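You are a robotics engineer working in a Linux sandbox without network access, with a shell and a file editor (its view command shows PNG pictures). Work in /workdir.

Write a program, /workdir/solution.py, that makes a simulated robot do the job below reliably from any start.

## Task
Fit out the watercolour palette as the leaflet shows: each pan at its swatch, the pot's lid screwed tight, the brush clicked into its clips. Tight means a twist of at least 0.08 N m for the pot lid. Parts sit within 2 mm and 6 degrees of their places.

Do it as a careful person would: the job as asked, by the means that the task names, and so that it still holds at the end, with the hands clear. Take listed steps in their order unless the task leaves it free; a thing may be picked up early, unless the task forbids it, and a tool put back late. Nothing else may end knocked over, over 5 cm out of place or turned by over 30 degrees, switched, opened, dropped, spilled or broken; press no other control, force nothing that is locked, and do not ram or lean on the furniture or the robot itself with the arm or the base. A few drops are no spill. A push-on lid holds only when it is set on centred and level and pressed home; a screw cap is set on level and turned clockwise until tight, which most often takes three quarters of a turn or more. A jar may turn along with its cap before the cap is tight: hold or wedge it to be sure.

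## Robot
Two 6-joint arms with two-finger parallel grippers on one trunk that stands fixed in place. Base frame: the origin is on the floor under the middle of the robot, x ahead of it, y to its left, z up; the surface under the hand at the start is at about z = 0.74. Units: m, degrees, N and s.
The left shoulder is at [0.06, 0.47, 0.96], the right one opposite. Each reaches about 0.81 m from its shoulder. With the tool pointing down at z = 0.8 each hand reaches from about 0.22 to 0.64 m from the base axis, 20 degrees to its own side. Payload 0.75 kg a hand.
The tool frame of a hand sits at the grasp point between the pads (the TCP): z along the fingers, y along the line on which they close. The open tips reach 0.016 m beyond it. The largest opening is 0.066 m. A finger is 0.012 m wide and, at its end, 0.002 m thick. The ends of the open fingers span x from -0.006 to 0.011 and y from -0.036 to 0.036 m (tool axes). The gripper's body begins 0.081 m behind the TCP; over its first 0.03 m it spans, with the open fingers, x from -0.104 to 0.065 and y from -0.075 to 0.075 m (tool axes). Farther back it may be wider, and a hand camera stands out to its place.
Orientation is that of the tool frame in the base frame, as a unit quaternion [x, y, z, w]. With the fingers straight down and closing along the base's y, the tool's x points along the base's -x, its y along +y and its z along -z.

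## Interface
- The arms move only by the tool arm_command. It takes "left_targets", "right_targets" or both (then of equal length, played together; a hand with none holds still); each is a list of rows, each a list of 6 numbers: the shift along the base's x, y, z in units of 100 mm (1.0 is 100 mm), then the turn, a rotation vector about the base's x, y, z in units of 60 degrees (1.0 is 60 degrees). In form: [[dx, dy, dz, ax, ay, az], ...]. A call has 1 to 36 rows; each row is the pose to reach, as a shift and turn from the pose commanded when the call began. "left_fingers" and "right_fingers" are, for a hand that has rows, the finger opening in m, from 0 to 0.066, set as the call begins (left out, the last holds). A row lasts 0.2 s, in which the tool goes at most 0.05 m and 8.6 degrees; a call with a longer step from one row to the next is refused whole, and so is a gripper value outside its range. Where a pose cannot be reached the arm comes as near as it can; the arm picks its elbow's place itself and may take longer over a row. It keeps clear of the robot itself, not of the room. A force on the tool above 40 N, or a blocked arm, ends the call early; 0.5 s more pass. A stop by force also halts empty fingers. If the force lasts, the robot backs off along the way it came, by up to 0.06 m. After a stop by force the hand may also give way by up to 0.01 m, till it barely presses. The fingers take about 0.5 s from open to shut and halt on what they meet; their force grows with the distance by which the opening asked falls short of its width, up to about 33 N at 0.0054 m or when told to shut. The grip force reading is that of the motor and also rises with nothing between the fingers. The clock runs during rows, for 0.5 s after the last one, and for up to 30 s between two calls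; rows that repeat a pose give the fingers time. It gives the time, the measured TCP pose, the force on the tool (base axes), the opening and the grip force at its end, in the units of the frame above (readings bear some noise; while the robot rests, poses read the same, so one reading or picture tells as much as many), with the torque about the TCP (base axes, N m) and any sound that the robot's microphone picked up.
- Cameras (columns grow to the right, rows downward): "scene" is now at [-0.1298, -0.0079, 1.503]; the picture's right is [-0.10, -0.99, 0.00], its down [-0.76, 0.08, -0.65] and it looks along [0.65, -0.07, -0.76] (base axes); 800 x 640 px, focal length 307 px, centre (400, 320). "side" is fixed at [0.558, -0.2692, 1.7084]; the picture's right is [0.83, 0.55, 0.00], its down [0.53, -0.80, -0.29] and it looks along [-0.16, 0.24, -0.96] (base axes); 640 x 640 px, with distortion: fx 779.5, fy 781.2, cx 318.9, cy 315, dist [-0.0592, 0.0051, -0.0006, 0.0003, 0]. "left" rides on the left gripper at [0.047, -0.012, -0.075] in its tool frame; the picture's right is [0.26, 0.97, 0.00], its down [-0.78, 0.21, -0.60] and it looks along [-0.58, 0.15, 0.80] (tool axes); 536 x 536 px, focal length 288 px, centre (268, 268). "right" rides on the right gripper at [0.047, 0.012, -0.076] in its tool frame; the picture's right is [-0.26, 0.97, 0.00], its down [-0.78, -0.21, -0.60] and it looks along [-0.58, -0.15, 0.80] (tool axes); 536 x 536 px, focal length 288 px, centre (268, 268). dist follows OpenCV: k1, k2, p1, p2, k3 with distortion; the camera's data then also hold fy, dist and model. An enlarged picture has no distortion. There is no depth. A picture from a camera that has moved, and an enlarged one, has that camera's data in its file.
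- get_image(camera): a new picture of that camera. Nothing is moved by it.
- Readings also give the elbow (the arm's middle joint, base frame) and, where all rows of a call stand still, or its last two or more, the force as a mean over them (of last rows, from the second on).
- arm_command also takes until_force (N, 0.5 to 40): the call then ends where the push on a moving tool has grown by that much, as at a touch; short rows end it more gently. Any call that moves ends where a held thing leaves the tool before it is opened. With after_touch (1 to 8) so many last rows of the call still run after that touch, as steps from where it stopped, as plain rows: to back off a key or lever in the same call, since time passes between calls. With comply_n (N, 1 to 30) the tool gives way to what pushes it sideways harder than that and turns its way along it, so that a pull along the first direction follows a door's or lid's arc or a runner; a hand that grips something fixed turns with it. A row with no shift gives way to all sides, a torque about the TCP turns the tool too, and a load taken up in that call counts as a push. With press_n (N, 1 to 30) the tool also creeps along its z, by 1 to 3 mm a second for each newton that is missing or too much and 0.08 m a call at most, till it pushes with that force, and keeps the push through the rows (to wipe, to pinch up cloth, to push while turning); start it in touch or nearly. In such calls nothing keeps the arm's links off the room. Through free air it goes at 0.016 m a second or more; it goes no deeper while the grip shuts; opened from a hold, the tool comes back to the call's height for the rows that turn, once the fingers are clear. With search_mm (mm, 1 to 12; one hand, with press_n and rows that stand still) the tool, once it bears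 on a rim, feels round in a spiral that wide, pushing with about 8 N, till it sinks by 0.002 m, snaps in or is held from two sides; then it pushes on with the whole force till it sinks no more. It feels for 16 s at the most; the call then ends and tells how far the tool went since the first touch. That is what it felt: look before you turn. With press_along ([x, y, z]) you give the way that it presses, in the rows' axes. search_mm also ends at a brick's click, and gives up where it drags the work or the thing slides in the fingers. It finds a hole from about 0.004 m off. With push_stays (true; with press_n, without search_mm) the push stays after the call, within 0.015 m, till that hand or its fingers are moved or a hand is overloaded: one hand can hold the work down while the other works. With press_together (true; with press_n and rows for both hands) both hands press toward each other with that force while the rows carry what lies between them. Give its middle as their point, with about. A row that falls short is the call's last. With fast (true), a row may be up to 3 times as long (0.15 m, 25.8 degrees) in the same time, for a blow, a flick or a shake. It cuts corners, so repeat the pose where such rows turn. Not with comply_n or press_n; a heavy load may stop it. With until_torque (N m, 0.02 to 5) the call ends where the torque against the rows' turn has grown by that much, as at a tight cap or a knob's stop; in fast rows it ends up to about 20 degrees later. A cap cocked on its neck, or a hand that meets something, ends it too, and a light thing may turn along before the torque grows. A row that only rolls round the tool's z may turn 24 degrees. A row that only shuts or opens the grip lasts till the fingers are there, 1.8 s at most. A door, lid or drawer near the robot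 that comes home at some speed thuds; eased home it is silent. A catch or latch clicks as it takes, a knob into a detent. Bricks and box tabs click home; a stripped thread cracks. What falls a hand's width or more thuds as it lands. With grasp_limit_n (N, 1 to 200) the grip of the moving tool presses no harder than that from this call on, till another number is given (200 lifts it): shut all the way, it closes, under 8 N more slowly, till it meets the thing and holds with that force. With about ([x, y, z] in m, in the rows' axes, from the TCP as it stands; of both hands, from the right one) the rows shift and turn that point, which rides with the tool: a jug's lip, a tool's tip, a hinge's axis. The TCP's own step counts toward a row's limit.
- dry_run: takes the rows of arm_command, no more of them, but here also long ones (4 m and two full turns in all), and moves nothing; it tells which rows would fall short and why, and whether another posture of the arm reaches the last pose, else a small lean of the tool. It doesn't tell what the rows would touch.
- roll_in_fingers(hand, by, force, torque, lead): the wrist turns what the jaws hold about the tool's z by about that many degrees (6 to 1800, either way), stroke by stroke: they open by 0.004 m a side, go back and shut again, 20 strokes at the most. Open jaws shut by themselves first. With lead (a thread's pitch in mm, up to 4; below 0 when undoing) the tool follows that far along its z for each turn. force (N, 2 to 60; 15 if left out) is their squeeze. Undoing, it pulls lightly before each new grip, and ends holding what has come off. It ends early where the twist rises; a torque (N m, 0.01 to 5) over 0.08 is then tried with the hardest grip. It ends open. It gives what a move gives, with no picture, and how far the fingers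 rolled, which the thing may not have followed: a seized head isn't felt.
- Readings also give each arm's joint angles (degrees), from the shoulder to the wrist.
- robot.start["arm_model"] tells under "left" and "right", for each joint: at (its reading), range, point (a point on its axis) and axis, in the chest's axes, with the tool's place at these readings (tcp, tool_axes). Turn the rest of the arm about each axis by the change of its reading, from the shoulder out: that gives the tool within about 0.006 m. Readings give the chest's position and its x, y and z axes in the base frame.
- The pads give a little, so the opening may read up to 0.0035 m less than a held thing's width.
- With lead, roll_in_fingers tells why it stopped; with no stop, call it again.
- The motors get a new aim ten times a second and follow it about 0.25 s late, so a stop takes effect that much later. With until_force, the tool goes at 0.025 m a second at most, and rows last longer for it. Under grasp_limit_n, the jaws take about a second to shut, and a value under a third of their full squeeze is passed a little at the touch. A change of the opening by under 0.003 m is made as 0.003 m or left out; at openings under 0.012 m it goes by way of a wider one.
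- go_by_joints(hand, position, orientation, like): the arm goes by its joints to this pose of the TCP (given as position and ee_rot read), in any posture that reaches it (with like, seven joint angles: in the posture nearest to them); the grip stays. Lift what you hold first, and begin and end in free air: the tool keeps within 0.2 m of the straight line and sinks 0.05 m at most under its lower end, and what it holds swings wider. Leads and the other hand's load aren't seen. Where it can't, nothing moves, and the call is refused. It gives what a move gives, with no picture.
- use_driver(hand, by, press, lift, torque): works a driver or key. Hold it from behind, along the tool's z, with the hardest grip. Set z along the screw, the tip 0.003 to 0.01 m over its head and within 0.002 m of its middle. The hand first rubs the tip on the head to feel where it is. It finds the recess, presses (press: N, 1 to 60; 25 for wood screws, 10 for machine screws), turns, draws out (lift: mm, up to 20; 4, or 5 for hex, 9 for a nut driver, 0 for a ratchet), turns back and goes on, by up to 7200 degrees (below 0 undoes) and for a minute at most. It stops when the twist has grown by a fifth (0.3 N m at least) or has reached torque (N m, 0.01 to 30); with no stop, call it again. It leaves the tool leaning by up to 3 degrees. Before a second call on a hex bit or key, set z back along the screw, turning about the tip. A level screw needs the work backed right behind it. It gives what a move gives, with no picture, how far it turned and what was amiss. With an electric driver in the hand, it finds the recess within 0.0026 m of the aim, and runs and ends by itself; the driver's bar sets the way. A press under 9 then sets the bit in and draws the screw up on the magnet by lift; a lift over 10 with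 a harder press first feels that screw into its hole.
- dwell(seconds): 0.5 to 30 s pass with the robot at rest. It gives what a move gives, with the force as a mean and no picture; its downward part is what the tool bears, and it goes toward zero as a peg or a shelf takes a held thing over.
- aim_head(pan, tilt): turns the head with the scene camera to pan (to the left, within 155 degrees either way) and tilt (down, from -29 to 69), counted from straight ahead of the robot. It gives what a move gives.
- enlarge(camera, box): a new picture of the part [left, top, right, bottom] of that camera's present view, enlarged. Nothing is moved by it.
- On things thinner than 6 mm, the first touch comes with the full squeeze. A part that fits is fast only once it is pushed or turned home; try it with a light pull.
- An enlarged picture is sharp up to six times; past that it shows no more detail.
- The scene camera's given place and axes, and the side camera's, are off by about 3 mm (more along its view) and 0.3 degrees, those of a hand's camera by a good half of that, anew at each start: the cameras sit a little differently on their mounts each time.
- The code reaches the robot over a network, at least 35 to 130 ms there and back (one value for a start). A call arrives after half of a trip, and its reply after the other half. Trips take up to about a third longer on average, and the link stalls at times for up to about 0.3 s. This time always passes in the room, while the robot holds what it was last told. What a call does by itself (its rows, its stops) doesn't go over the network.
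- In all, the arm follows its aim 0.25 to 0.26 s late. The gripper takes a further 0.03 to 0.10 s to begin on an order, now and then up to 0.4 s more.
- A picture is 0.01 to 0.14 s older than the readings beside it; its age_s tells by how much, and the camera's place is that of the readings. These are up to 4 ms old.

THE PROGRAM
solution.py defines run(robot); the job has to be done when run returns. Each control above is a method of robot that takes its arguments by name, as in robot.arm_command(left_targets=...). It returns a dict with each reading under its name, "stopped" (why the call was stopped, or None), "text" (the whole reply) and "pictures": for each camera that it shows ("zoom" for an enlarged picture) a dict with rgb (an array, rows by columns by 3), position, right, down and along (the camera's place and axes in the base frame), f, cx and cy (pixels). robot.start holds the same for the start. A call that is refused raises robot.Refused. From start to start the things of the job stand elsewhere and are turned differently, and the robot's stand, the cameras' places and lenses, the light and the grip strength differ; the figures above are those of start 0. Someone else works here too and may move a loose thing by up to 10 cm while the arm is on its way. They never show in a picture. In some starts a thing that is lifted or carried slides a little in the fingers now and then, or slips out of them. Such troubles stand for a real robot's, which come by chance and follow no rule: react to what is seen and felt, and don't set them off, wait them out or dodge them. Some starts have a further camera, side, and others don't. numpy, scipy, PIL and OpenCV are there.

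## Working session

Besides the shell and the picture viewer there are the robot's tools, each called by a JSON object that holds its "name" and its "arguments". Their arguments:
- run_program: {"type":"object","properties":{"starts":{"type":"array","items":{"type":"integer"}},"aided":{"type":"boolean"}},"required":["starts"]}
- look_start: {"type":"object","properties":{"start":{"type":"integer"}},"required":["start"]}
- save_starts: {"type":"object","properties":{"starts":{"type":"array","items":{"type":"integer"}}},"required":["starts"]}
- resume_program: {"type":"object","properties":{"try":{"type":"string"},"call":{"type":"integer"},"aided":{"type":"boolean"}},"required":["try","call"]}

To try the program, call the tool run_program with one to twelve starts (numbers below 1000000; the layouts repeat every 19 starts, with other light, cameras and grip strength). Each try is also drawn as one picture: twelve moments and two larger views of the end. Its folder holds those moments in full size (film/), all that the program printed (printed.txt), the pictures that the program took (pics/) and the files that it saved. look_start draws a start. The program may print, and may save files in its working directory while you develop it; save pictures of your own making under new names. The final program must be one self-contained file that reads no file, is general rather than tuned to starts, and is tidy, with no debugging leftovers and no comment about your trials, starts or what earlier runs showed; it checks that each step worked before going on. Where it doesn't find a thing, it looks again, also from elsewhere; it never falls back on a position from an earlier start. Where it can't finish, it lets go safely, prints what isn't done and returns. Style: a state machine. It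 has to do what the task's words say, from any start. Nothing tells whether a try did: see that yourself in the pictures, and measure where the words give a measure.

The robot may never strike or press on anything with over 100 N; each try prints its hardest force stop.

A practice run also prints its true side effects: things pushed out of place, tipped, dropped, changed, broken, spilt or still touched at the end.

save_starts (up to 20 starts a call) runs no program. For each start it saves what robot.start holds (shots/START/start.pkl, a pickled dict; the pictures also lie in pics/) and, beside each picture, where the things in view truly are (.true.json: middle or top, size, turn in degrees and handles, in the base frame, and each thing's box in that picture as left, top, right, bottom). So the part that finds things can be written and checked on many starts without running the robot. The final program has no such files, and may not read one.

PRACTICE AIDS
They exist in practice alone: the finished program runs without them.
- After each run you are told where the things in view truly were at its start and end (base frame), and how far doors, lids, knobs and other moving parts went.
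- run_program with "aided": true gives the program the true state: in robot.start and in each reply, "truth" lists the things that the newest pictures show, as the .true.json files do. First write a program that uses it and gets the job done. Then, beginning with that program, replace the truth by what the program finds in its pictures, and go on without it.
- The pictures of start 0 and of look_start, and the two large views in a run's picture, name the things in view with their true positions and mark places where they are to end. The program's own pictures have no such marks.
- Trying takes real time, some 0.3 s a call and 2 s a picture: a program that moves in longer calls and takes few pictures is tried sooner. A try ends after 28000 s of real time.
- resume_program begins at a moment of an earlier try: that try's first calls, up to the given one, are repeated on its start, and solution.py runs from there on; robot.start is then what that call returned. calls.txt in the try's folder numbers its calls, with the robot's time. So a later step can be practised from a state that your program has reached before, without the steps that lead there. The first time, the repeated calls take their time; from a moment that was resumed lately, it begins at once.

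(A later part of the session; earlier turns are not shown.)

```bash
cd /workdir && sed -n 900,1360p solution.py
```

```text
            rows, reached = self.rows_towards(aims)
            self.command(rows)
            self.aim = reached
        if not pressing:
            self.bias += 0.25 * np.clip(wish - self.joints, -0.5 * DEG, 0.5 * DEG)

    def rows_towards(self, aims):
        """Takes as many aims off the list as fit into one call; gives their rows and the last of them."""
        origin, reached, rows = self.forward(self.aim), self.aim, [np.zeros(6)]
        while aims and len(rows) <= 36 and norm(rows[-1][3:]) < 2.5:
            pose = self.forward(aims[0])
            row = np.r_[(pose[:3, 3] - origin[:3, 3]) * 10, rotvec(pose @ inv(origin)) / (60 * DEG)]
            if norm((row - rows[-1])[:3]) > 0.49 or norm((row - rows[-1])[3:]) > 0.141:
                aims.insert(0, (reached + aims[0]) / 2)
            else:
                rows.append(row)
                reached = aims.pop(0)
        return rows[1:], reached

    def command(self, rows, fingers=None, **options):
        options[self.hand + "_targets"] = np.asarray(rows, float).tolist()
        if fingers is not None:
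            options[self.hand + "_fingers"] = float(np.clip(fingers, 0, WIDE_OPEN))
        reply = self.link.call("arm_command", **options)
        if reply["stopped"] or "out of reach" in reply["text"]:
            self.wish, self.load, self.aim_known = self.joints, np.zeros(6), False
            self.aim = self.wish + self.sag(self.wish)
            raise Trouble(f"the {self.hand} hand was stopped: {reply['stopped'] or 'out of reach'}")

    def renew_aim(self):
        """A stop leaves the commanded pose unknown; a move by the joints sets it outright."""
        pose = self.forward(self.aim)
        self.link.call("go_by_joints", hand=self.hand, position=pose[:3, 3].tolist(),
                       orientation=Rotation.from_matrix(pose[:3, :3]).as_quat().tolist())
        self.aim_known = True

    def go(self, *goals, pressing=False, push=0.0):
        """Go through these poses on straight ways."""
        poses = [self.true_pose(self.wish, self.errors) if pressing else self.pose]
        for goal in goals:
            poses += self.sweep(poses[-1], goal)
        self.follow(poses[1:], pressing, push)

    def settle(self, goal, sideways, height, tries=5):
        """Go to a pose nearby, and correct until the tool is this close to it or bears on something."""
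        for _ in range(tries):
            off, turned = self.pose[:3, 3] - goal[:3, 3], rotvec(self.pose @ inv(goal))
            close = norm(off[:2]) < sideways and abs(off[2]) < height and norm(turned) < 0.8 * DEG
            if close or off[2] > 0 and self.force > 14:
                return
            self.go(goal)

    def tipped(self, goal, corner, tilt, offset):
        """The tool's pose that has the held part tilted about a corner, and shifted, from where goal has it."""
        return goal @ self.in_hand @ frame(rot(tilt), corner + offset) @ shift(*-corner) @ inv(self.in_hand)

    def at_own_height(self, goal):
        return shift(z=self.pose[2, 3] - goal[2, 3]) @ goal

    def feel_down(self, goal):
        """Sink towards a pose in small steps until the tool is there or bears on something."""
        bias = self.bias.copy()
        for _ in range(10 + int((self.pose - goal)[2, 3] / (2 * MM))):
            height = self.pose[2, 3]
            self.go(shift(z=-2 * MM) @ self.at_own_height(goal))
            lag = (self.aim - self.joints - self.sag(self.joints))[1]
            bears = height - self.pose[2, 3] < 0.6 * MM and (lag > 1.3 * DEG or self.force > 9)
            if bears or self.pose[2, 3] < goal[2, 3]:
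                break
        self.bias, self.wish = bias, self.joints

    def ease_off(self):
        if self.load.any():
            self.go(self.pose)

    def set_fingers(self, opening, **options):
        self.command([np.zeros(6)], opening, **options)


# ---------------------------------------------------------------- the bench

BASE_PLATE = prism(box(100, 600, 80), 740, 835)


class Part:
    """A part, with its seat in the palette's frame, and its shape and pose while it lies loose and is known."""

    def __init__(self, name, shape, x, y, z, swatch=None):
        self.name, self.upright, self.shape, self.swatch = name, shape, shape, swatch
        self.seat = shift(x * MM, y * MM, z * MM)
        self.pose = None
        self.placed = False
        self.picks = self.doubted = 0
        self.failed = []

    @property
    def overturned(self):
        return self.shape is not self.upright


class Bench:
    """What is known of the table: the palette, the parts, and the height of all that is in the way."""
    MIDDLE, HALF = np.array([0.44, -0.04]), np.array([0.30, 0.52])

    def __init__(self):
        self.pans = [Part(f"pan {k + 1}", PAN, x, -2, 7.7, k) for k, x in enumerate(PALETTE.columns)]
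        self.dish, self.brush = Part("mixing dish", DISH, -50, -54, 10.2), Part("brush", BRUSH, 0, -96, 2.8)
        self.pot, self.lid = Part("pot", POT, 75, -58, 33.2), Part("lid", LID, 75, -58, 38)
        self.parts = [*self.pans, self.dish, self.pot, self.lid, self.brush]
        self.palette, self.swatches = None, [[] for _ in self.pans]
        self.colour_leeway, self.misses = 5, []
        self.clutter = np.full(np.add(self.cells(self.MIDDLE + self.HALF), 1), TABLE, np.float32)
        self.heights = None

    @property
    def waiting(self):
        return [part for part in self.parts if not part.placed]

    def seat(self, part):
        return self.palette @ part.seat

    def where(self, part):
        return self.seat(part) if part.placed else part.pose

    def off_seat(self, part, pose):
        """How far a pose is from the part's seat, sideways and upwards."""
        off = apply(inv(self.seat(part)), pose[:3, 3])
        return norm(off[:2]), off[2]

    def on_palette(self, pose):
        return (abs(apply(inv(self.palette), pose[:3, 3])[:2]) < [0.115, 0.105]).all()

    def on_table(self, pose):
        """Whether a pose is clear of the palette, the robot's base and the leaflet."""
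        behind = self.clutter[self.cells(pose[:3, 3])] > TABLE + 0.03
        return pose[0, 3] > BASE_PLATE[:, 0].max() and not behind and not self.on_palette(pose)

    def astray(self, part):
        """Whether the part lies on the palette, away from its own seat."""
        return part.pose is not None and self.on_palette(part.pose) and self.off_seat(part, part.pose)[0] > 8 * MM

    def on_neck(self, lid_pose, highest=5.5 * MM):
        sideways, height = self.off_seat(self.lid, lid_pose)
        return self.pot.placed and sideways < 6 * MM and height < highest

    def hide_placed(self, shot, but=()):
        for part in self.parts:
            if part.placed and part not in but:
                shot.hide(apply(self.seat(part), part.shape.body))

    def lower_than(self, pose):
        """The parts that, on their seats, cannot hide a top face at this pose."""
        return [part for part in self.parts if self.seat(part)[2, 3] < pose[2, 3] - MM]

    def learn_swatches(self, shot, palette):
        """Note the colours in which this camera shows the swatches."""
        for samples, points in zip(self.swatches, PALETTE.swatches):
            colour = shot.colour(palette, points)
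            if colour is not None:
                samples.append((shot.camera, colour))

    def misfits(self, shot, pose, points=PAN.face):
        """How much worse than its best match a paint matches each swatch, as this or the head camera showed it."""
        colour = shot.colour(pose, points)
        if colour is None:
            return np.zeros(8)
        misfits = np.array([min(paint_misfit(colour, swatch) for camera, swatch in samples
                                if camera in ("scene", shot.camera)) for samples in self.swatches])
        return misfits - misfits.min()

    # finding things

    def lying(self, shot, shape, centre, half, count):
        """Fits of the things of this shape that lie on the table or on the palette, the best first."""
        fits = [fit for level in shape.levels for fit in search(shot, shape, (*centre, level), half, count)
                if self.on_table(fit.pose)]
        if (abs(self.palette[:2, 3] - centre) < np.add(half, 0.15)).all():
            level = shape.levels[-1] + PALETTE_TOP - TABLE
            fits += [fit for fit in search(shot, shape, (*self.palette[:2, 3], level), (0.15, 0.15), count + 4)
                     if self.on_palette(fit.pose) and fit.support > 0.8]
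        return sorted((fit for fit in fits if not self.is_mirage(shape, fit.pose)), key=lambda fit: -fit.score)

    def is_mirage(self, shape, pose):
        """Whether a look from close by has more than once missed such a thing at this pose."""
        return sum(kind is shape and norm((pose - missed)[:2, 3]) < 8 * MM for kind, missed in self.misses) > 1

    def forget_gone(self, shot):
        """Forget the loose parts whose places the picture shows without them."""
        for part in self.parts:
            if not part.placed and part.pose is not None:
                fit = Fit(shot, part.shape, part.pose, spread(3, 1, 0.5, 2), (5, 3, 2, 1.5))
                if fit.seen > 0.6 and fit.support < 0.65:
                    part.pose = None

    def review(self, shot):
        """Take back the placed parts that the picture does not show in their places. The lid stands for the pot."""
        past_pot = shot.without(np.vstack([apply(self.seat(part), part.shape.body) for part in (self.pot, self.lid)]))
        for part in (*self.pans, self.dish, self.lid):
            if part.placed and part.doubted < 2:
                part.placed = self.at_seat(shot if part is self.lid else past_pot, part) is not None
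                part.doubted += not part.placed

    def at_seat(self, shot, part):
        """The part's pose if the picture shows it at its seat, else None."""
        fit = Fit(shot, part.shape, self.seat(part), spread(2, 1, 0.5, 2), (5, 3, 2, 1.5))
        there = fit.support > 0.62 and self.off_seat(part, fit.pose)[0] < 4 * MM
        painted = part.shape is not PAN or self.misfits(shot, fit.pose)[part.swatch] < 8
        return fit.pose if there and painted and looks_right(shot, part.shape, fit.pose) else None

    def register(self, shot, centre, half):
        """Find the missing parts that a picture shows at their seats or in a box round a point."""
        unmasked = copy.deepcopy(shot)
        for part in self.waiting:
            if part.pose is None and part.picks:
                part.shape = part.upright
                part.pose = self.at_seat(shot, part)
            if part.pose is not None:
                shot.hide(apply(part.pose, part.shape.body))
        self.match_pans(shot, centre, half)
        for part in self.waiting:
            if part.pose is None and part not in self.pans:
                self.find(shot, part, [part.shape], centre, half)
            if part.pose is None and part.picks:
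                self.find(unmasked if part in self.pans else shot, part, OVERTURNED.get(part.upright, []), centre, half)

    def match_pans(self, shot, centre, half):
        """Give each missing pan the one in the picture that has its swatch's colour."""
        pans = [pan for pan in self.pans if self.where(pan) is None]
        fits = self.lying(shot, PAN, centre, half, len(pans) + 6) if pans else []
        misfits = np.array([self.misfits(shot, fit.pose) for fit in fits]).reshape(-1, 8)
        misfits = misfits[:, [pan.swatch for pan in pans]]
        for row, column in zip(*linear_sum_assignment(np.minimum(misfits, 2 * self.colour_leeway))):
            if misfits[row, column] < self.colour_leeway:
                pans[column].pose = fits[row].pose

    def find(self, shot, part, shapes, centre, half):
        """Take for the part the best fit of any of these shapes that is not some other part."""
        others = [pose for pose in map(self.where, self.parts) if pose is not None]
        found = [(fit, shape) for shape in shapes for fit in self.lying(shot, shape, centre, half, shape.rivals)
                 if all(norm((fit.pose - other)[:3, 3]) > 5 * MM for other in others)]
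        if found:
            fit, part.shape = max(found, key=lambda pair: pair[0].score)
            part.pose = paint_towards_x(shot, part.shape, fit.pose) if part.shape in OVERTURNED[PAN] else fit.pose
            shot.hide(apply(part.pose, part.shape.body))

    # keeping clear

    def map_clutter(self, shot):
        """Take what is neither bare table nor a known thing for low clutter, or far back for the leaflet."""
        shot.hide(apply(self.palette, PALETTE.body), 4)
        for part in self.parts:
            if self.where(part) is not None:
                shot.hide(apply(self.where(part), part.shape.body), 4)
        odd = []
        for level in (PALETTE_TOP, TABLE):
            image, shown = shot.from_above(shift(*self.MIDDLE, level), self.HALF, MM)
            red, green, blue = cv2.GaussianBlur(image, (0, 0), 1.2).transpose(2, 0, 1)
            blueness = (blue - red) / (blue + red + 1)
            odd.append(shown * (np.median(blueness[shown]) - blueness))
        paper = (odd[1] > 0.04) & (green > np.median(green[shown]))
        paper[:, :self.cells([0.57, 0])[1]] = False
        behind = np.cumsum(cv2.morphologyEx(paper.astype(np.uint8), cv2.MORPH_OPEN, np.ones((9, 5))), 1) > 0
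        leaflet = behind * 0.012 + np.cumsum(behind, 1) * MM / np.tan(20 * DEG)
        self.clutter = (TABLE + np.maximum(leaflet, 0.015 * (np.minimum(*odd) > 0.08))).astype(np.float32)

    def cells(self, points):
        cells = np.rint((np.asarray(points)[..., :2] - self.MIDDLE + self.HALF) / MM).astype(int)
        cells = np.clip(cells, 0, np.rint(2 * self.HALF / MM).astype(int))
        return cells[..., 1], cells[..., 0]

    def map_heights(self, but=None):
        """Heights of all but one part: as they are, with a narrow margin, and with a wide one."""
        bodies = [BASE_PLATE + 12 * MM * Z, apply(self.palette, PALETTE.shelf), apply(self.palette, PALETTE.insert)]
        bodies += [apply(self.where(part), part.shape.body) for part in self.parts
                   if part is not but and self.where(part) is not None]
        heights = self.clutter.copy()
        for body in sorted(bodies, key=lambda body: body[:, 2].max()):
            hull = cv2.convexHull(np.stack(self.cells(body)[::-1], 1).astype(np.int32))
            cv2.fillConvexPoly(heights, hull, float(body[:, 2].max()))
        self.heights = [heights, cv2.dilate(heights, np.ones((7, 7))), cv2.dilate(heights, np.ones((25, 25))) + 0.01]

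    def overlap(self, points, margin):
        """By how many millimetres these points dip into the heights."""
        return max(0.0, (self.heights[margin][self.cells(points)] - points[:, 2]).max() / MM)

    def crowding(self, tool, gap):
        """0 where the hand has room, growing as it comes close to things or into them."""
        tips, rest = (apply(tool, points) for points in Fingers.hull(gap))
        return (3 * max(0, self.overlap(tips, 0) - 3) + 0.4 * max(0, self.overlap(tips, 1) - 3)
                + 3 * self.overlap(rest, 0) + 0.15 * self.overlap(rest, 2))


# ---------------------------------------------------------------- planning

HOVER = 0.035
TAKING_ROOM, LEAVING_ROOM = 0.009, 0.006


class Hold:
    """One way for an arm to hold a part. A positive lean brings the hand camera over the part.

    grip is the tool's pose in the part's frame.
    """

    def __init__(self, arm, shape, lean, crosswise):
        self.arm, self.shape, self.crosswise = arm, shape, crosswise
        tool = turn(Z, (shape.heading + 90 * crosswise) * DEG) @ DOWN @ turn(Y, lean * DEG)
        lowest = apply(tool, Fingers.finger(1, 0))[:, 2].min()
        contact = apply(tool, [0 if shape is LID else Fingers.pad, 0, Fingers.tip - 3 * MM])
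        self.grip = shift(shape.hold_x - contact[0], -contact[1], -shape.depth - lowest) @ tool
        self.width = shape.size[0 if crosswise else 1]
        self.name = (arm.hand, lean, crosswise)
        self.cost = (lean / (30 if lean > 0 else 20)) ** 2

    def cost_at(self, bench, pose, room=TAKING_ROOM):
        """The cost of using this hold on a part at that pose."""
        tool = pose @ self.grip
        strain = self.arm.strain(tool) + self.arm.strain(shift(z=HOVER) @ tool)
        return strain + bench.crowding(tool, self.width + room) if strain < np.inf else strain

    def best_at(self, bench, pose, room=TAKING_ROOM):
        """The least cost among the variants of a pose, and the variant that gives it."""
        variants = self.shape.variants
        costs = [self.cost_at(bench, pose @ variant, room) + tilt_of(variant) / (15 * DEG) for variant in variants]
        return min(costs), variants[np.argmin(costs)]


class Route:
    """Take the part, turned by one variant, and bring it to its seat, turned by another, or to a spot."""

    def __init__(self, cost, hold, taken, seated=None, spot=None):
        self.cost, self.hold, self.taken, self.seated, self.spot = cost, hold, taken, seated, spot


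class Planner:
    """The routes for one part. kept is the hold that an arm already has on it; holds that failed cost more."""

    def __init__(self, bench, arms, part, kept):
        self.bench, self.shape = bench, part.shape
        bench.map_heights(but=part)
        holds = [Hold(arm, part.shape, lean, crosswise) for arm in arms for lean in part.shape.leans
                 for crosswise in part.shape.crosswise]
        for hold in holds:
            hold.cost += 0.7 * part.failed.count(hold.name)
        if kept:
            self.takes = {kept: (0.0, None)}
        else:
            self.takes = {hold: hold.best_at(bench, resting(part.pose)) for hold in holds}
        self.seats = {hold: hold.best_at(bench, bench.seat(part), LEAVING_ROOM)
                      for hold in holds + [kept] if hold and not hold.crosswise}

    def direct(self):
        return [Route(hold.cost + cost + self.seats[hold][0], hold, taken, self.seats[hold][1])
                for hold, (cost, taken) in self.takes.items() if hold in self.seats]

    def relayed(self):
        """Routes by way of a spot on the table, for where no one hold suits both ends."""
        firsts, seconds = (sorted(ends, key=lambda hold: hold.cost + ends[hold][0])[:3]
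                           for ends in (self.takes, self.seats))
        yaws = np.arange(0, 360 / self.shape.symmetry, 30) * DEG if self.shape.symmetry else [0]
        routes = []
        for spot, yaw in itertools.product(self.free_spots({firsts[0].arm, seconds[0].arm}), yaws):
            pose = spot @ turn(Z, yaw)
            onward = min(hold.cost + hold.best_at(self.bench, pose)[0] + self.seats[hold][0] for hold in seconds)
            for hold in firsts:
                cost, variant = hold.best_at(self.bench, pose)
                cost += 4 + min(onward, 1000) + hold.cost + self.takes[hold][0]
                routes.append(Route(cost, hold, self.takes[hold][1], spot=pose @ variant))
        return routes

    def rolled(self, pose):
        """Routes that tip an overturned part onto its next face, or else lay it where that is easy."""
        routes = []
        spots = {arm: self.free_spots([arm]) for arm in {hold.arm for hold in self.takes}}
        for hold, taken in itertools.product(self.takes, self.shape.variants):
            taking = hold.cost + hold.cost_at(self.bench, resting(pose) @ taken)
            rolls = [] if taking == np.inf else [0] if hold.crosswise else [0, *self.shape.rolls]
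            for spot, side, roll in itertools.product(spots[hold.arm], (1, -1), rolls):
                x, y, _ = side * (spot[:3, 3] - hold.arm.shoulder)
                end = turn(Z, np.arctan2(-x, y)) @ turn(Y, roll * DEG) @ (taken if self.shape.symmetry else np.eye(4))
                end = shift(*spot[:2, 3], TABLE - apply(end, self.shape.body)[:, 2].min()) @ end
                routes.append(Route(taking + hold.cost_at(self.bench, end) + 12 * (roll == 0), hold, taken, spot=end))
        return routes

    def free_spots(self, arms):
        """Some free places on the table that these arms reach easily."""
        def awkwardness(spot):
            reach = max(abs(norm(spot[:2, 3] - arm.shoulder[:2]) - 0.4) for arm in arms)
            return reach + 2 * max(0, 0.29 - spot[0, 3])

        radius = norm(self.shape.size[:2]) / 2 / MM
        footprint = np.vstack([prism(ring(r), 11, 11) for r in np.linspace(1, radius, 4)])
        spots = [shift(x, y, self.shape.levels[-1]) for x in np.arange(0.25, 0.56, 0.02)
                 for y in np.arange(-0.32, 0.33, 0.02) if not self.bench.overlap(footprint + [x, y, TABLE], 2)]
        return sorted(spots, key=awkwardness)[:12]


def views(bench, arm, point, back):
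    """Poses from which the arm's camera sees a point on the table, the easiest first.

    The farther back from the point the hand stands, the nearer to the fingers the point shows.
    """
    costs = []
    for heading, lean in itertools.product(range(0, 360, 30), (0, 15, -15, -30)):
        tool = flat(*point, heading * DEG) @ DOWN @ turn(Y, lean * DEG) @ shift(back, 0, -0.17)
        cost = arm.strain(tool) + (lean / 30) ** 2 + 30 * max(0, 0.2 - (tool @ arm.mount)[0, 3])
        if cost < np.inf:
            costs.append((cost + bench.crowding(tool, WIDE_OPEN), len(costs), tool))
    return [tool for _, _, tool in sorted(costs)]


# ---------------------------------------------------------------- the job

STROKE, STEP, THREAD = 320 * DEG, 40 * DEG, 540 * DEG
TIGHT = 0.10
PATIENCE = 10


class State(enum.Enum):
    SURVEY = enum.auto()
    CALIBRATE = enum.auto()
    CHOOSE = enum.auto()
    SEARCH = enum.auto()
    PLAN = enum.auto()
    PICK = enum.auto()
    SET_DOWN = enum.auto()
    INSERT = enum.auto()
    PUT_ON = enum.auto()
    TIGHTEN = enum.auto()
    LAY = enum.auto()
    CLIP = enum.auto()
    CHECK = enum.auto()
    RECOVER = enum.auto()
    FINISH = enum.auto()
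    END = enum.auto()


class Job:
    """The state machine. Each state is the method of its name, and returns the next state."""

    def __init__(self, robot):
        self.link = Link(robot)
        self.arms = [Arm(self.link, hand) for hand in ("left", "right")]
        self.bench = Bench()
        self.uncalibrated = list(self.arms)
        self.part = self.route = None
        self.troubles = self.troubles_in_hand = self.relays = 0
        self.twists = []

    def run(self):
        state = State.SURVEY
        while state is not State.END:
            try:
                state = getattr(self, state.name.lower())()
            except (Trouble, self.link.robot.Refused, np.linalg.LinAlgError) as trouble:
                print(f"{state.name.lower()}: {trouble}")
                self.troubles += 1
                if state is State.FINISH:
                    state = State.END
                else:
                    state = State.RECOVER if self.troubles < PATIENCE + 3 else State.FINISH
```

```bash
cd /workdir && sed -n 1360,1842p solution.py
```

```text
                    state = State.RECOVER if self.troubles < PATIENCE + 3 else State.FINISH
        undone = [part.name for part in self.bench.waiting]
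        print("Not done: " + ", ".join(undone) if undone else "The palette is fitted out.")

    @property
    def holding(self):
        return any(arm.held for arm in self.arms)

    @property
    def snapped(self):
        return "snap" in self.link.sounds

    # moving about

    def travel(self, arm, goal):
        """Up, across and down, as low as the things in the way allow."""
        start = arm.pose
        points = np.vstack(Fingers.hull(round(arm.gap, 3)))
        if arm.held:
            points = np.vstack([points, apply(arm.in_hand, arm.held.shape.body)])
        for height in [*np.arange(min(start[2, 3], goal[2, 3]), 0.93, 0.008), 0.93]:
            first, last = (shift(z=max(0, height - pose[2, 3])) @ pose for pose in (start, goal))
            way = arm.sweep(first, last, 0.01)
            if self.bench.heights and not any(self.bench.overlap(apply(pose, points), 2) for pose in way):
                break
        arm.go(first, first, last, last, goal)

    def park(self, arm):
        rest = flat(0.28, 0.9 * arm.shoulder[1], 0.96, 0) @ DOWN
        if norm(arm.pose[:3, 3] - rest[:3, 3]) > 0.03:
            self.travel(arm, rest)
        if not arm.aim_known:
            arm.renew_aim()

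    def take_turn(self, arm):
        for other in self.arms:
            if other is not arm:
                self.park(other)

    def let_go(self, arm):
        arm.ease_off()
        arm.held.pose = arm.pose @ arm.in_hand
        arm.held = None
        arm.set_fingers(arm.gap + LEAVING_ROOM + MM)
        arm.go(shift(z=HOVER) @ arm.pose)

    # looking

    def head_shot(self):
        """The table as the head camera sees it, in two enlarged halves; finds the palette in it."""
        for arm in self.arms:
            self.park(arm)
        self.link.call("aim_head", pan=-4 + 6 * (self.troubles % 3 - 1) * (self.troubles > 1), tilt=55)
        whole = Shot(self.link.picture("scene"))
        pixels = whole.project(prism(box(240, 480, 460, -40), 740, 760))
        size = np.array(whole.hidden.shape[::-1])
        unit = int(np.ceil(min((np.ptp(pixels, axis=0) / [10, 4]).max(), size[0] // 10)))
        half = np.array([5, 2]) * unit
        left, top = np.clip((pixels.min(0) + pixels.max(0)) / 2 - half, 0, size - 2 * half)
        halves = [self.link.picture("scene", (x, top, x + 5 * unit, top + 4 * unit)) for x in (left, left + 5 * unit)]
        shot = Shot(dict(halves[0], rgb=np.hstack([half["rgb"] for half in halves])))
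        shot.hide(BASE_PLATE)
        fits = search(shot, PALETTE, (0.44, -0.06, PALETTE_TOP), (0.25, 0.4), 3)
        if not fits or any(shot.colour(fits[0].pose, points) is None for points in PALETTE.swatches):
            raise Trouble("the palette is not in sight")
        self.bench.palette = flat(*fits[0].pose[:2, 3], PALETTE_TOP, yaw_of(fits[0].pose))
        return shot

    def find_palette(self, arm, shot):
        """The palette in a hand camera's picture, while the pose of that camera is still in doubt."""
        fits = []
        for camera in arm.likely_cameras(12):
            match = matches(shot.taken_from(camera), PALETTE, self.bench.palette[:3, 3], (0.22, 0.22), 1)[0]
            rough = Fit(shot, PALETTE, shot.pose @ inv(camera) @ match, spread(30, 20, 6, 6), (12, 9, 6, 4))
            fit = Fit(shot, PALETTE, rough.pose, spread(10, 10, 3, 3), (8, 5, 3, 2, 1.5))
            if fit.support > 0.8 and fit.seen > 0.2:
                fits.append(fit)
                if fit.support > 0.9:
                    break
        if not fits:
            raise Trouble(f"the {arm.hand} camera does not show the palette")
        return max(fits, key=lambda fit: fit.support)

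    def see_seat(self, arm, shot):
        """The part's seat by a hand camera's picture of the palette, which also refines the calibration."""
        bench = self.bench
        pans = bench.pans if self.part is bench.brush else []
        bench.hide_placed(shot, but=pans)
        model = FilledPalette([pan.seat for pan in pans]) if pans else PALETTE
        starts = [bench.palette @ shift(x * MM, y * MM) for x, y in [(0, 0), *ring(5, 6)]]
        fit = best_fit(shot, model, bench.palette, spread(5, 3, 1.5, 2), starts)
        if fit.support < (0.65 if pans else 0.7) or fit.seen < 0.03:
            raise Trouble("the palette is not where it was")
        bench.hide_placed(shot)
        if sum(bench.misfits(shot, fit.pose, points)[k] > 8 for k, points in enumerate(PALETTE.swatches)) > 1:
            raise Trouble("the swatches are not where they were")
        seen = arm.learn(fit, bench.palette, spread(3, 0.1, 0.05, 1))
        bench.palette = flat(*seen[:2, 3], PALETTE_TOP, yaw_of(seen))
        return seen @ self.part.seat

    def see_part(self, arm):
        """Measure the loose part anew from close by."""
        shot, part, shape, bench = arm.shoot(), self.part, self.part.shape, self.bench
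        bench.hide_placed(shot, but=bench.lower_than(part.pose))
        starts = [shift(x * MM, y * MM) @ part.pose for x, y in [(0, 0), *ring(4, 6)]]
        fit = best_fit(shot, shape, part.pose, spread(5, 1.5, 0.7, 5 if shape.symmetry else 0.1), starts)
        fit = leaning(shot, shape, fit)
        fits = [fit] if fit.support > 0.7 and looks_right(shot, shape, fit.pose) else []
        if not fits or shape is BRUSH and fit.support < 0.93:
            fits += bench.lying(shot, shape, part.pose[:2, 3], (0.11, 0.11) if shape is BRUSH else (0.03, 0.03), 3)
        if not fits:
            bench.misses.append((shape, part.pose))
            part.pose = None
            raise Trouble(f"the {part.name} is not where it was")
        pose = max(fits, key=lambda fit: fit.score).pose
        turned = wrapped(yaw_of(pose) - yaw_of(part.pose))
        period = 2 * np.pi / shape.symmetry if shape.symmetry else 1e-6
        return pose @ turn(Z, -period * round(turned / period))

    def see_in_hand(self, arm):
        """Measure the held part against the fingers; gives the picture, with the part masked."""
        part, shot = arm.held, arm.shoot()
        if arm.gap < self.route.hold.width - 0.005:
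            raise Trouble(f"the {part.name} has slipped out of the fingers")
        to_part = np.kron(np.eye(2), arm.in_hand[:3, :3].T)
        loose = 0.3 if part.shape is BRUSH else 1
        slip = np.diag(np.r_[np.array([2, 0.5, 1.5 * loose]) * MM, np.array([0.7, 3 * loose, 0.7]) * DEG] ** 2)
        guess, doubt = arm.pose @ arm.in_hand, to_part @ slip @ to_part.T
        starts = [arm.pose @ shift(x * MM, 0, z * MM) @ arm.in_hand for x, z in [(0, 0), *ring(3, 6)]]
        fit = best_fit(shot, part.shape, guess, doubt, starts)
        if fit.support < 0.75:
            starts = [arm.pose @ shift(x * MM, 0, z * MM) @ turn(Y, pitch * DEG) @ arm.in_hand
                      for x, z in [(0, 0), *ring(4, 6), *ring(8, 10)] for pitch in (0, -10, 10)]
            slid = best_fit(shot, part.shape, guess, 9 * doubt, starts)
            fit = slid if slid.score > fit.score + 0.1 else fit
        if fit.support < 0.5:
            raise Trouble(f"the {part.name} is not seen in the hand")
        arm.in_hand = inv(arm.pose) @ fit.pose
        shot.hide(apply(fit.pose, part.shape.body), 4)
        return shot

    def see_neck(self, arm):
        """The lid's seat by a picture of the held lid and the pot."""
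        bench, shot = self.bench, self.see_in_hand(arm)
        guess = bench.seat(bench.pot)
        starts = [guess @ shift(x * MM, y * MM) for x, y in [(0, 0), *ring(3, 6)]]
        fit = best_fit(shot, POT, guess, spread(3, 0.7, 0.3, 0.1), starts)
        if fit.support < 0.7:
            raise Trouble("the pot is not where it was")
        bench.palette = shift(*(fit.pose - guess)[:2, 3]) @ bench.palette
        return bench.seat(bench.lid)

    def confirm_seat(self, arm):
        """Measure the part just let go against the palette, in one picture."""
        part, shot = self.part, arm.shoot()
        self.bench.hide_placed(shot, but=self.bench.lower_than(part.pose))
        doubt = spread(3, 4, 8, 4 if part.shape.symmetry else 0.1) if part.shape is not BRUSH else spread(3, 1, 1, 2)
        starts = [part.pose] + [part.pose @ shift(x * MM, y * MM, 3 * MM) for x, y in ring(2, 4)]
        fit = best_fit(shot, part.shape, part.pose, doubt, starts)
        shot.hide(apply(fit.pose, part.shape.body), 4)
        relative = inv(arm.pose) @ fit.pose
        seat = self.see_seat(arm, shot)
        part.pose = arm.pose @ relative
        off = inv(seat) @ part.pose
        tilt = np.arcsin(abs(off[2, 0])) if part.shape is BRUSH else tilt_of(off)
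        sideways, height = part.shape.leeway
        if fit.support < 0.7 or norm(off[:2, 3]) > sideways or abs(off[2, 3]) > height or tilt > 3 * DEG:
            raise Trouble(f"the {part.name} does not sit in its place")

    # aiming

    def seating(self, arm, seat):
        """The tool's pose that has the held part on this seat."""
        return seat @ self.route.seated @ inv(arm.in_hand)

    def aim_at_seat(self, arm):
        return self.seating(arm, self.see_seat(arm, self.see_in_hand(arm)))

    def go_over_seat(self, arm):
        self.travel(arm, shift(z=0.02) @ self.seating(arm, self.bench.seat(self.part)))

    def lower_brush(self, arm):
        """Lower the held brush until it touches; tells whether that was at its seat."""
        arm.go(shift(z=9 * MM) @ self.aim_at_seat(arm))
        goal = self.aim_at_seat(arm)
        arm.settle(shift(z=7 * MM) @ goal, MM, 2 * MM)
        arm.feel_down(shift(z=-4 * MM) @ goal)
        return self.snapped or norm((arm.pose - goal)[:2, 3]) < 1.5 * MM

    def towards_shoulder(self, arm):
        """The level direction to the arm's shoulder, in the frame of the part on its seat."""
        way = apply(inv(self.bench.seat(self.part) @ self.route.seated), arm.shoulder) * [1, 1, 0]
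        return way / norm(way)

    def wound_back(self, arm, tool):
        """The turn of the lid under this tool pose that leaves the wrist a whole stroke."""
        return turn(Z, arm.solve(tool)[5] + STROKE / 2)

    # states

    def survey(self):
        """With the hands clear, check the placed parts, and find the loose ones and what else stands about."""
        bench, shot = self.bench, self.head_shot()
        if not any(bench.swatches):
            bench.learn_swatches(shot, bench.palette)
        bench.review(shot)
        if not bench.waiting:
            return State.FINISH
        bench.forget_gone(shot)
        if not self.holding:
            bench.register(shot, bench.MIDDLE, (0.26, 0.48))
            bench.map_clutter(shot)
        bench.map_heights()
        return State.CALIBRATE if self.uncalibrated else State.CHOOSE

    def calibrate(self):
        """Look at the palette from two sides, to learn an arm's joint offsets and how its camera shows colours."""
        bench, arm = self.bench, self.uncalibrated[0]
        self.take_turn(arm)
        poses = views(bench, arm, bench.palette[:3, 3], 0.05)
        poses[1:] = [pose for pose in poses if pose[:2, 1] @ poses[0][:2, 1] < 0.2][:1]
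        for pose in poses:
            self.travel(arm, pose)
            shot = arm.shoot()
            fit = self.find_palette(arm, shot)
            bench.learn_swatches(shot, fit.pose)
            arm.learn(fit, bench.palette, spread(0.3, 0.1, 0.05, 0.1))
        self.uncalibrated.pop(0)
        return State.CALIBRATE if self.uncalibrated else State.CHOOSE

    def choose(self):
        """The next part in order, unless a later one first has to be taken off the palette."""
        bench = self.bench
        bench.brush.placed = self.snapped
        if self.holding:
            return State.PLAN
        if not bench.waiting:
            return State.SURVEY
        if self.troubles >= PATIENCE:
            return State.FINISH
        part = next(filter(bench.astray, bench.waiting[1:]), bench.waiting[0])
        if part is not self.part:
            self.part, self.route, self.relays = part, None, 0
        return State.SEARCH if part.pose is None else State.PLAN

    def search(self):
        """Look round with the hand cameras, first along the strip that the robot's base hides."""
        bench, part = self.bench, self.part
        bench.map_heights()
        across = np.arange(0.3, -0.45, -0.1)[::1 if part.shape is PAN else -1]
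        for x, y in itertools.product((0.22, 0.33, 0.44, 0.55), across):
            arm = self.arms[int(y < -0.05)]
            poses = views(bench, arm, (x, y, TABLE), 0.01)
            if poses:
                self.take_turn(arm)
                self.travel(arm, poses[self.troubles % len(poses)])
                arm.set_fingers(WIDE_OPEN)
                shot = arm.shoot()
                bench.hide_placed(shot)
                bench.register(shot, (x, y), (0.13, 0.15))
            if part.pose is not None:
                return State.PLAN
        bench.colour_leeway += 4 * (part in bench.pans)
        bench.misses.clear()
        raise Trouble(f"the {part.name} is nowhere to be seen")

    def plan(self):
        """Choose the arm, the hold and the route. A held part that keeps giving trouble is laid down."""
        part, bench = self.part, self.bench
        planner = Planner(bench, self.arms, part, self.route.hold if self.holding else None)
        troublesome = self.holding and (self.troubles_in_hand > 1 or self.troubles >= PATIENCE)
        if part.overturned and not self.holding:
            routes = planner.rolled(part.pose)
        elif troublesome or part.overturned or part is not bench.waiting[0]:
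            routes = planner.relayed()
        else:
            routes = planner.direct()
            if self.relays < 3 and part is not bench.brush and all(route.cost > 4 for route in routes):
                routes += planner.relayed()
        routes = [route for route in routes if route.cost < np.inf]
        if not routes:
            raise Trouble(f"there is no way to bring the {part.name} to its place")
        self.route = min(routes, key=lambda route: route.cost)
        return self.onward() if self.holding else State.PICK

    def onward(self):
        """The state that follows once the part is in the hand."""
        arm = self.route.hold.arm
        if self.part is self.bench.lid and self.bench.on_neck(arm.pose @ arm.in_hand):
            return State.TIGHTEN
        if self.route.spot is not None:
            return State.SET_DOWN
        return {LID: State.PUT_ON, BRUSH: State.LAY}.get(self.part.shape, State.INSERT)

    def pick(self):
        """Come down on the part in two steps, measuring it before each, and grip it."""
        part, hold = self.part, self.route.hold
        arm, tool = hold.arm, self.route.taken @ hold.grip
        if part.picks >= 2 * PATIENCE:
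            raise Trouble(f"the {part.name} has been taken up too often")
        self.take_turn(arm)
        arm.set_fingers(hold.width + TAKING_ROOM)
        self.travel(arm, resting(part.pose) @ shift(z=HOVER) @ tool)
        for height, closeness in ((part.shape.depth + 5 * MM, 3 * MM), (0, 1.2 * MM)):
            planned, part.pose = part.pose, self.see_part(arm)
            moved = untwist(inv(planned) @ part.pose)
            if norm(moved[:3]) > 0.015 or norm(moved[3:]) > 15 * DEG:
                raise Trouble(f"the {part.name} lies otherwise than it seemed to")
            arm.settle(resting(part.pose) @ shift(z=height) @ tool, 1.8 * MM, closeness)
        part.picks += 1
        arm.set_fingers(0, grasp_limit_n=part.shape.squeeze)
        if not -0.005 < arm.gap - hold.width < 0.002:
            raise Trouble(f"the {part.name} is not between the fingers")
        arm.held, arm.in_hand = part, inv(arm.pose) @ part.pose @ self.route.taken
        arm.in_hand[1, 3] = 0
        part.pose, self.troubles_in_hand = None, 0
        return self.onward()

    def set_down(self):
        """Put the part on a free spot of the table; one that tips over there has to be found anew."""
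        arm, part = self.route.hold.arm, self.part
        goal = self.route.spot @ inv(arm.in_hand)
        self.travel(arm, shift(z=10 * MM) @ goal)
        arm.feel_down(shift(z=-5 * MM) @ goal)
        self.let_go(arm)
        self.relays += 1
        if part.overturned:
            part.pose = None
            return State.SURVEY
        part.pose = flat(*part.pose[:2, 3], self.route.spot[2, 3], yaw_of(part.pose))
        return State.CHOOSE

    def insert(self):
        """Dip one corner of the part into its recess, slide it to the walls there, and level it."""
        arm, shape = self.route.hold.arm, self.part.shape
        self.go_over_seat(arm)
        side = np.copysign(1, self.towards_shoulder(arm)[:2])
        corner = np.r_[side * shape.size[:2] / (2 if shape.symmetry else 2.83), -shape.size[2]]
        tilt = np.cross(Z, np.r_[1.25 * MM / corner[:2], 0])

        def tool(inward, height, share=1.0):
            return arm.tipped(goal, corner, share * tilt, np.r_[side * (shape.play - inward * MM), height * MM])

        goal = self.aim_at_seat(arm)
        for _ in range(2):
            arm.go(tool(2.5, 16), tool(2.5, 9))
            arm.settle(tool(2.5, 9), 1.5 * MM, 2 * MM)
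            goal = self.aim_at_seat(arm)
            arm.settle(tool(2.5, 8.5), MM, 2 * MM)
            arm.go(tool(2.5, 5), tool(2.5, 2), tool(2.5, 2), tool(0.5, 2), tool(-1.5, 2), tool(-1.5, 1),
                   tool(-1.2, -1, 0.6), tool(-0.6, -2.5, 0.3), tool(0, -3.5, 0), tool(0.3, -3.5, 0), pressing=True)
            if (arm.pose - goal)[2, 3] < 3.3 * MM:
                break
        self.let_go(arm)
        return State.CHECK

    def put_on(self):
        """Measure the pot from beside the lid; hook one side of the lid over its neck, and level it."""
        arm, lid, bench = self.route.hold.arm, self.part, self.bench
        self.route.seated = self.wound_back(arm, bench.seat(lid) @ inv(arm.in_hand))
        self.travel(arm, shift(z=0.02) @ self.seating(arm, bench.seat(lid)) @ shift(x=-0.036))
        goal = self.seating(arm, self.see_neck(arm))
        if tilt_of(goal @ DOWN) > 5 * DEG:
            raise Trouble("the lid has tipped in the fingers")
        near = self.towards_shoulder(arm)

        def tool(outward, height, share=1.0):
            return arm.tipped(goal, (18.5 * near - 13 * Z) * MM, share * 16 * DEG * np.cross(Z, near),
                              (outward * near + height * Z) * MM)

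        arm.go(tool(4, 17), tool(4, 12), tool(4, 12))
        arm.settle(tool(4, 11), 1.5 * MM, 2 * MM)
        arm.feel_down(tool(4, 6.7))
        arm.go(tool(1, 5.6), tool(-2, 5.4), tool(-3, 5.3), pressing=True)
        arm.go(tool(-3, 5, 0.75), tool(-3, 4.6, 0.5), tool(-2.5, 4.2, 0.25), tool(-2, 3.8, 0), pressing=True)
        arm.feel_down(goal)
        self.see_in_hand(arm)
        if not bench.on_neck(arm.pose @ arm.in_hand):
            raise Trouble("the lid is not on the pot's neck")
        self.twists = []
        return State.TIGHTEN

    def tighten(self):
        """One stroke of the wrist. The lid is pressed down, so that the pot turns along only once it is tight."""
        lid, hold, bench = self.part, self.route.hold, self.bench
        arm, start, tight = hold.arm, levelled(hold.arm.pose @ hold.arm.in_hand), False
        for angle in np.arange(STEP, STROKE / 2 - arm.joints[5] + 5 * DEG, STEP):
            run_down = len(self.twists) - THREAD // STEP
            goal = arm.at_own_height(start @ turn(Z, -angle) @ inv(arm.in_hand))
            if angle > STEP and arm.strain(goal) == np.inf:
                break
            arm.go(goal, pressing=True, push=np.clip(12 + run_down, 14, 18) if run_down >= 0 else 10)
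            self.twists.append(arm.torque)
            running = np.clip(np.median(self.twists[:8]), 0, 0.08)
            tight = run_down >= 2 and np.median(self.twists[-3:]) > running + TIGHT
            if tight or bench.off_seat(lid, arm.pose @ arm.in_hand)[1] < -4 * MM:
                break
        self.let_go(arm)
        lid.pose = flat(*lid.pose[:2, 3], max(lid.pose[2, 3], bench.seat(lid)[2, 3]), yaw_of(lid.pose))
        if tight:
            inward = (bench.palette - lid.pose)[:2, 3]
            arm.go(flat(*lid.pose[:2, 3], bench.seat(lid)[2, 3] + HOVER, np.arctan2(inward[1], inward[0])) @ hold.grip)
            return State.CHECK
        if len(self.twists) * STEP > 3 * THREAD:
            raise Trouble("the lid does not get tight")
        self.route.taken = self.wound_back(arm, lid.pose @ hold.grip)
        return State.PICK

    def lay(self):
        """Lay the brush in its clips. Once it has snapped in, it is not lifted again."""
        arm = self.route.hold.arm
        if not self.snapped:
            self.go_over_seat(arm)
        for _ in range(6):
            if self.snapped or self.lower_brush(arm):
                self.let_go(arm)
                return self.tick_off() if self.snapped else State.CLIP
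            arm.go(shift(z=9 * MM) @ arm.pose)
        raise Trouble("the brush does not come to lie in its clips")

    def clip(self):
        """Press on the handle with the shut fingertips until the brush is heard to snap in."""
        arm = self.route.hold.arm
        arm.set_fingers(WIDE_OPEN)
        self.confirm_seat(arm)
        arm.set_fingers(0)
        tool = self.bench.seat(self.part) @ self.route.seated @ self.route.hold.grip
        top = apply(self.part.pose, [BRUSH.hold_x, 0, 0]) + BRUSH.size[2] / 2 * Z
        tool = shift(*top - apply(tool, [Fingers.pad, 0, Fingers.tip])) @ tool
        arm.go(shift(z=12 * MM) @ tool)
        arm.settle(shift(z=7 * MM) @ tool, MM, 2 * MM)
        arm.feel_down(shift(z=-4 * MM) @ tool)
        for push in range(9, 28, 3):
            if self.snapped or arm.force > 32 or (tool - arm.pose)[2, 3] > 5 * MM:
                break
            arm.go(arm.pose, pressing=True, push=push)
        arm.ease_off()
        arm.go(shift(z=HOVER) @ arm.pose)
        if not self.snapped:
            raise Trouble("the brush does not snap in")
        return self.tick_off()

    def check(self):
        self.confirm_seat(self.route.hold.arm)
        return self.tick_off()

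    def tick_off(self):
        """The head camera, which sees colours best, checks the row of pans once it is full."""
        self.part.placed, self.part.pose, self.troubles = True, None, 0
        return State.SURVEY if self.part is self.bench.pans[-1] else State.CHOOSE

    def recover(self):
        """Free the hands, keeping hold of a part that can be lifted, and look at everything anew."""
        for arm in self.arms:
            if arm.held and arm.gap < self.route.hold.width - 0.005:
                arm.held = None
            elif arm.held is self.bench.lid and self.bench.on_neck(arm.pose @ arm.in_hand, 7 * MM):
                self.let_go(arm)
            elif arm.held is self.bench.brush and self.snapped:
                self.let_go(arm)
            elif not arm.held and arm.pose[2, 3] < 0.82:
                arm.ease_off()
                arm.set_fingers(arm.gap + LEAVING_ROOM)
            if arm.pose[2, 3] < 0.82:
                arm.go(shift(z=HOVER) @ arm.pose)
        self.troubles_in_hand += self.holding
        if self.route:
            self.part.failed.append(self.route.hold.name)
        return State.SURVEY

    def finish(self):
        """Lower what is still held until it rests, and take both hands clear."""
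        for arm in self.arms:
            if arm.held:
                floor = shift(z=TABLE - apply(arm.pose @ arm.in_hand, arm.held.shape.body)[:, 2].min()) @ arm.pose
                arm.feel_down(floor)
                self.let_go(arm)
            self.park(arm)
        return State.END


def run(robot):
    Job(robot).run()
```

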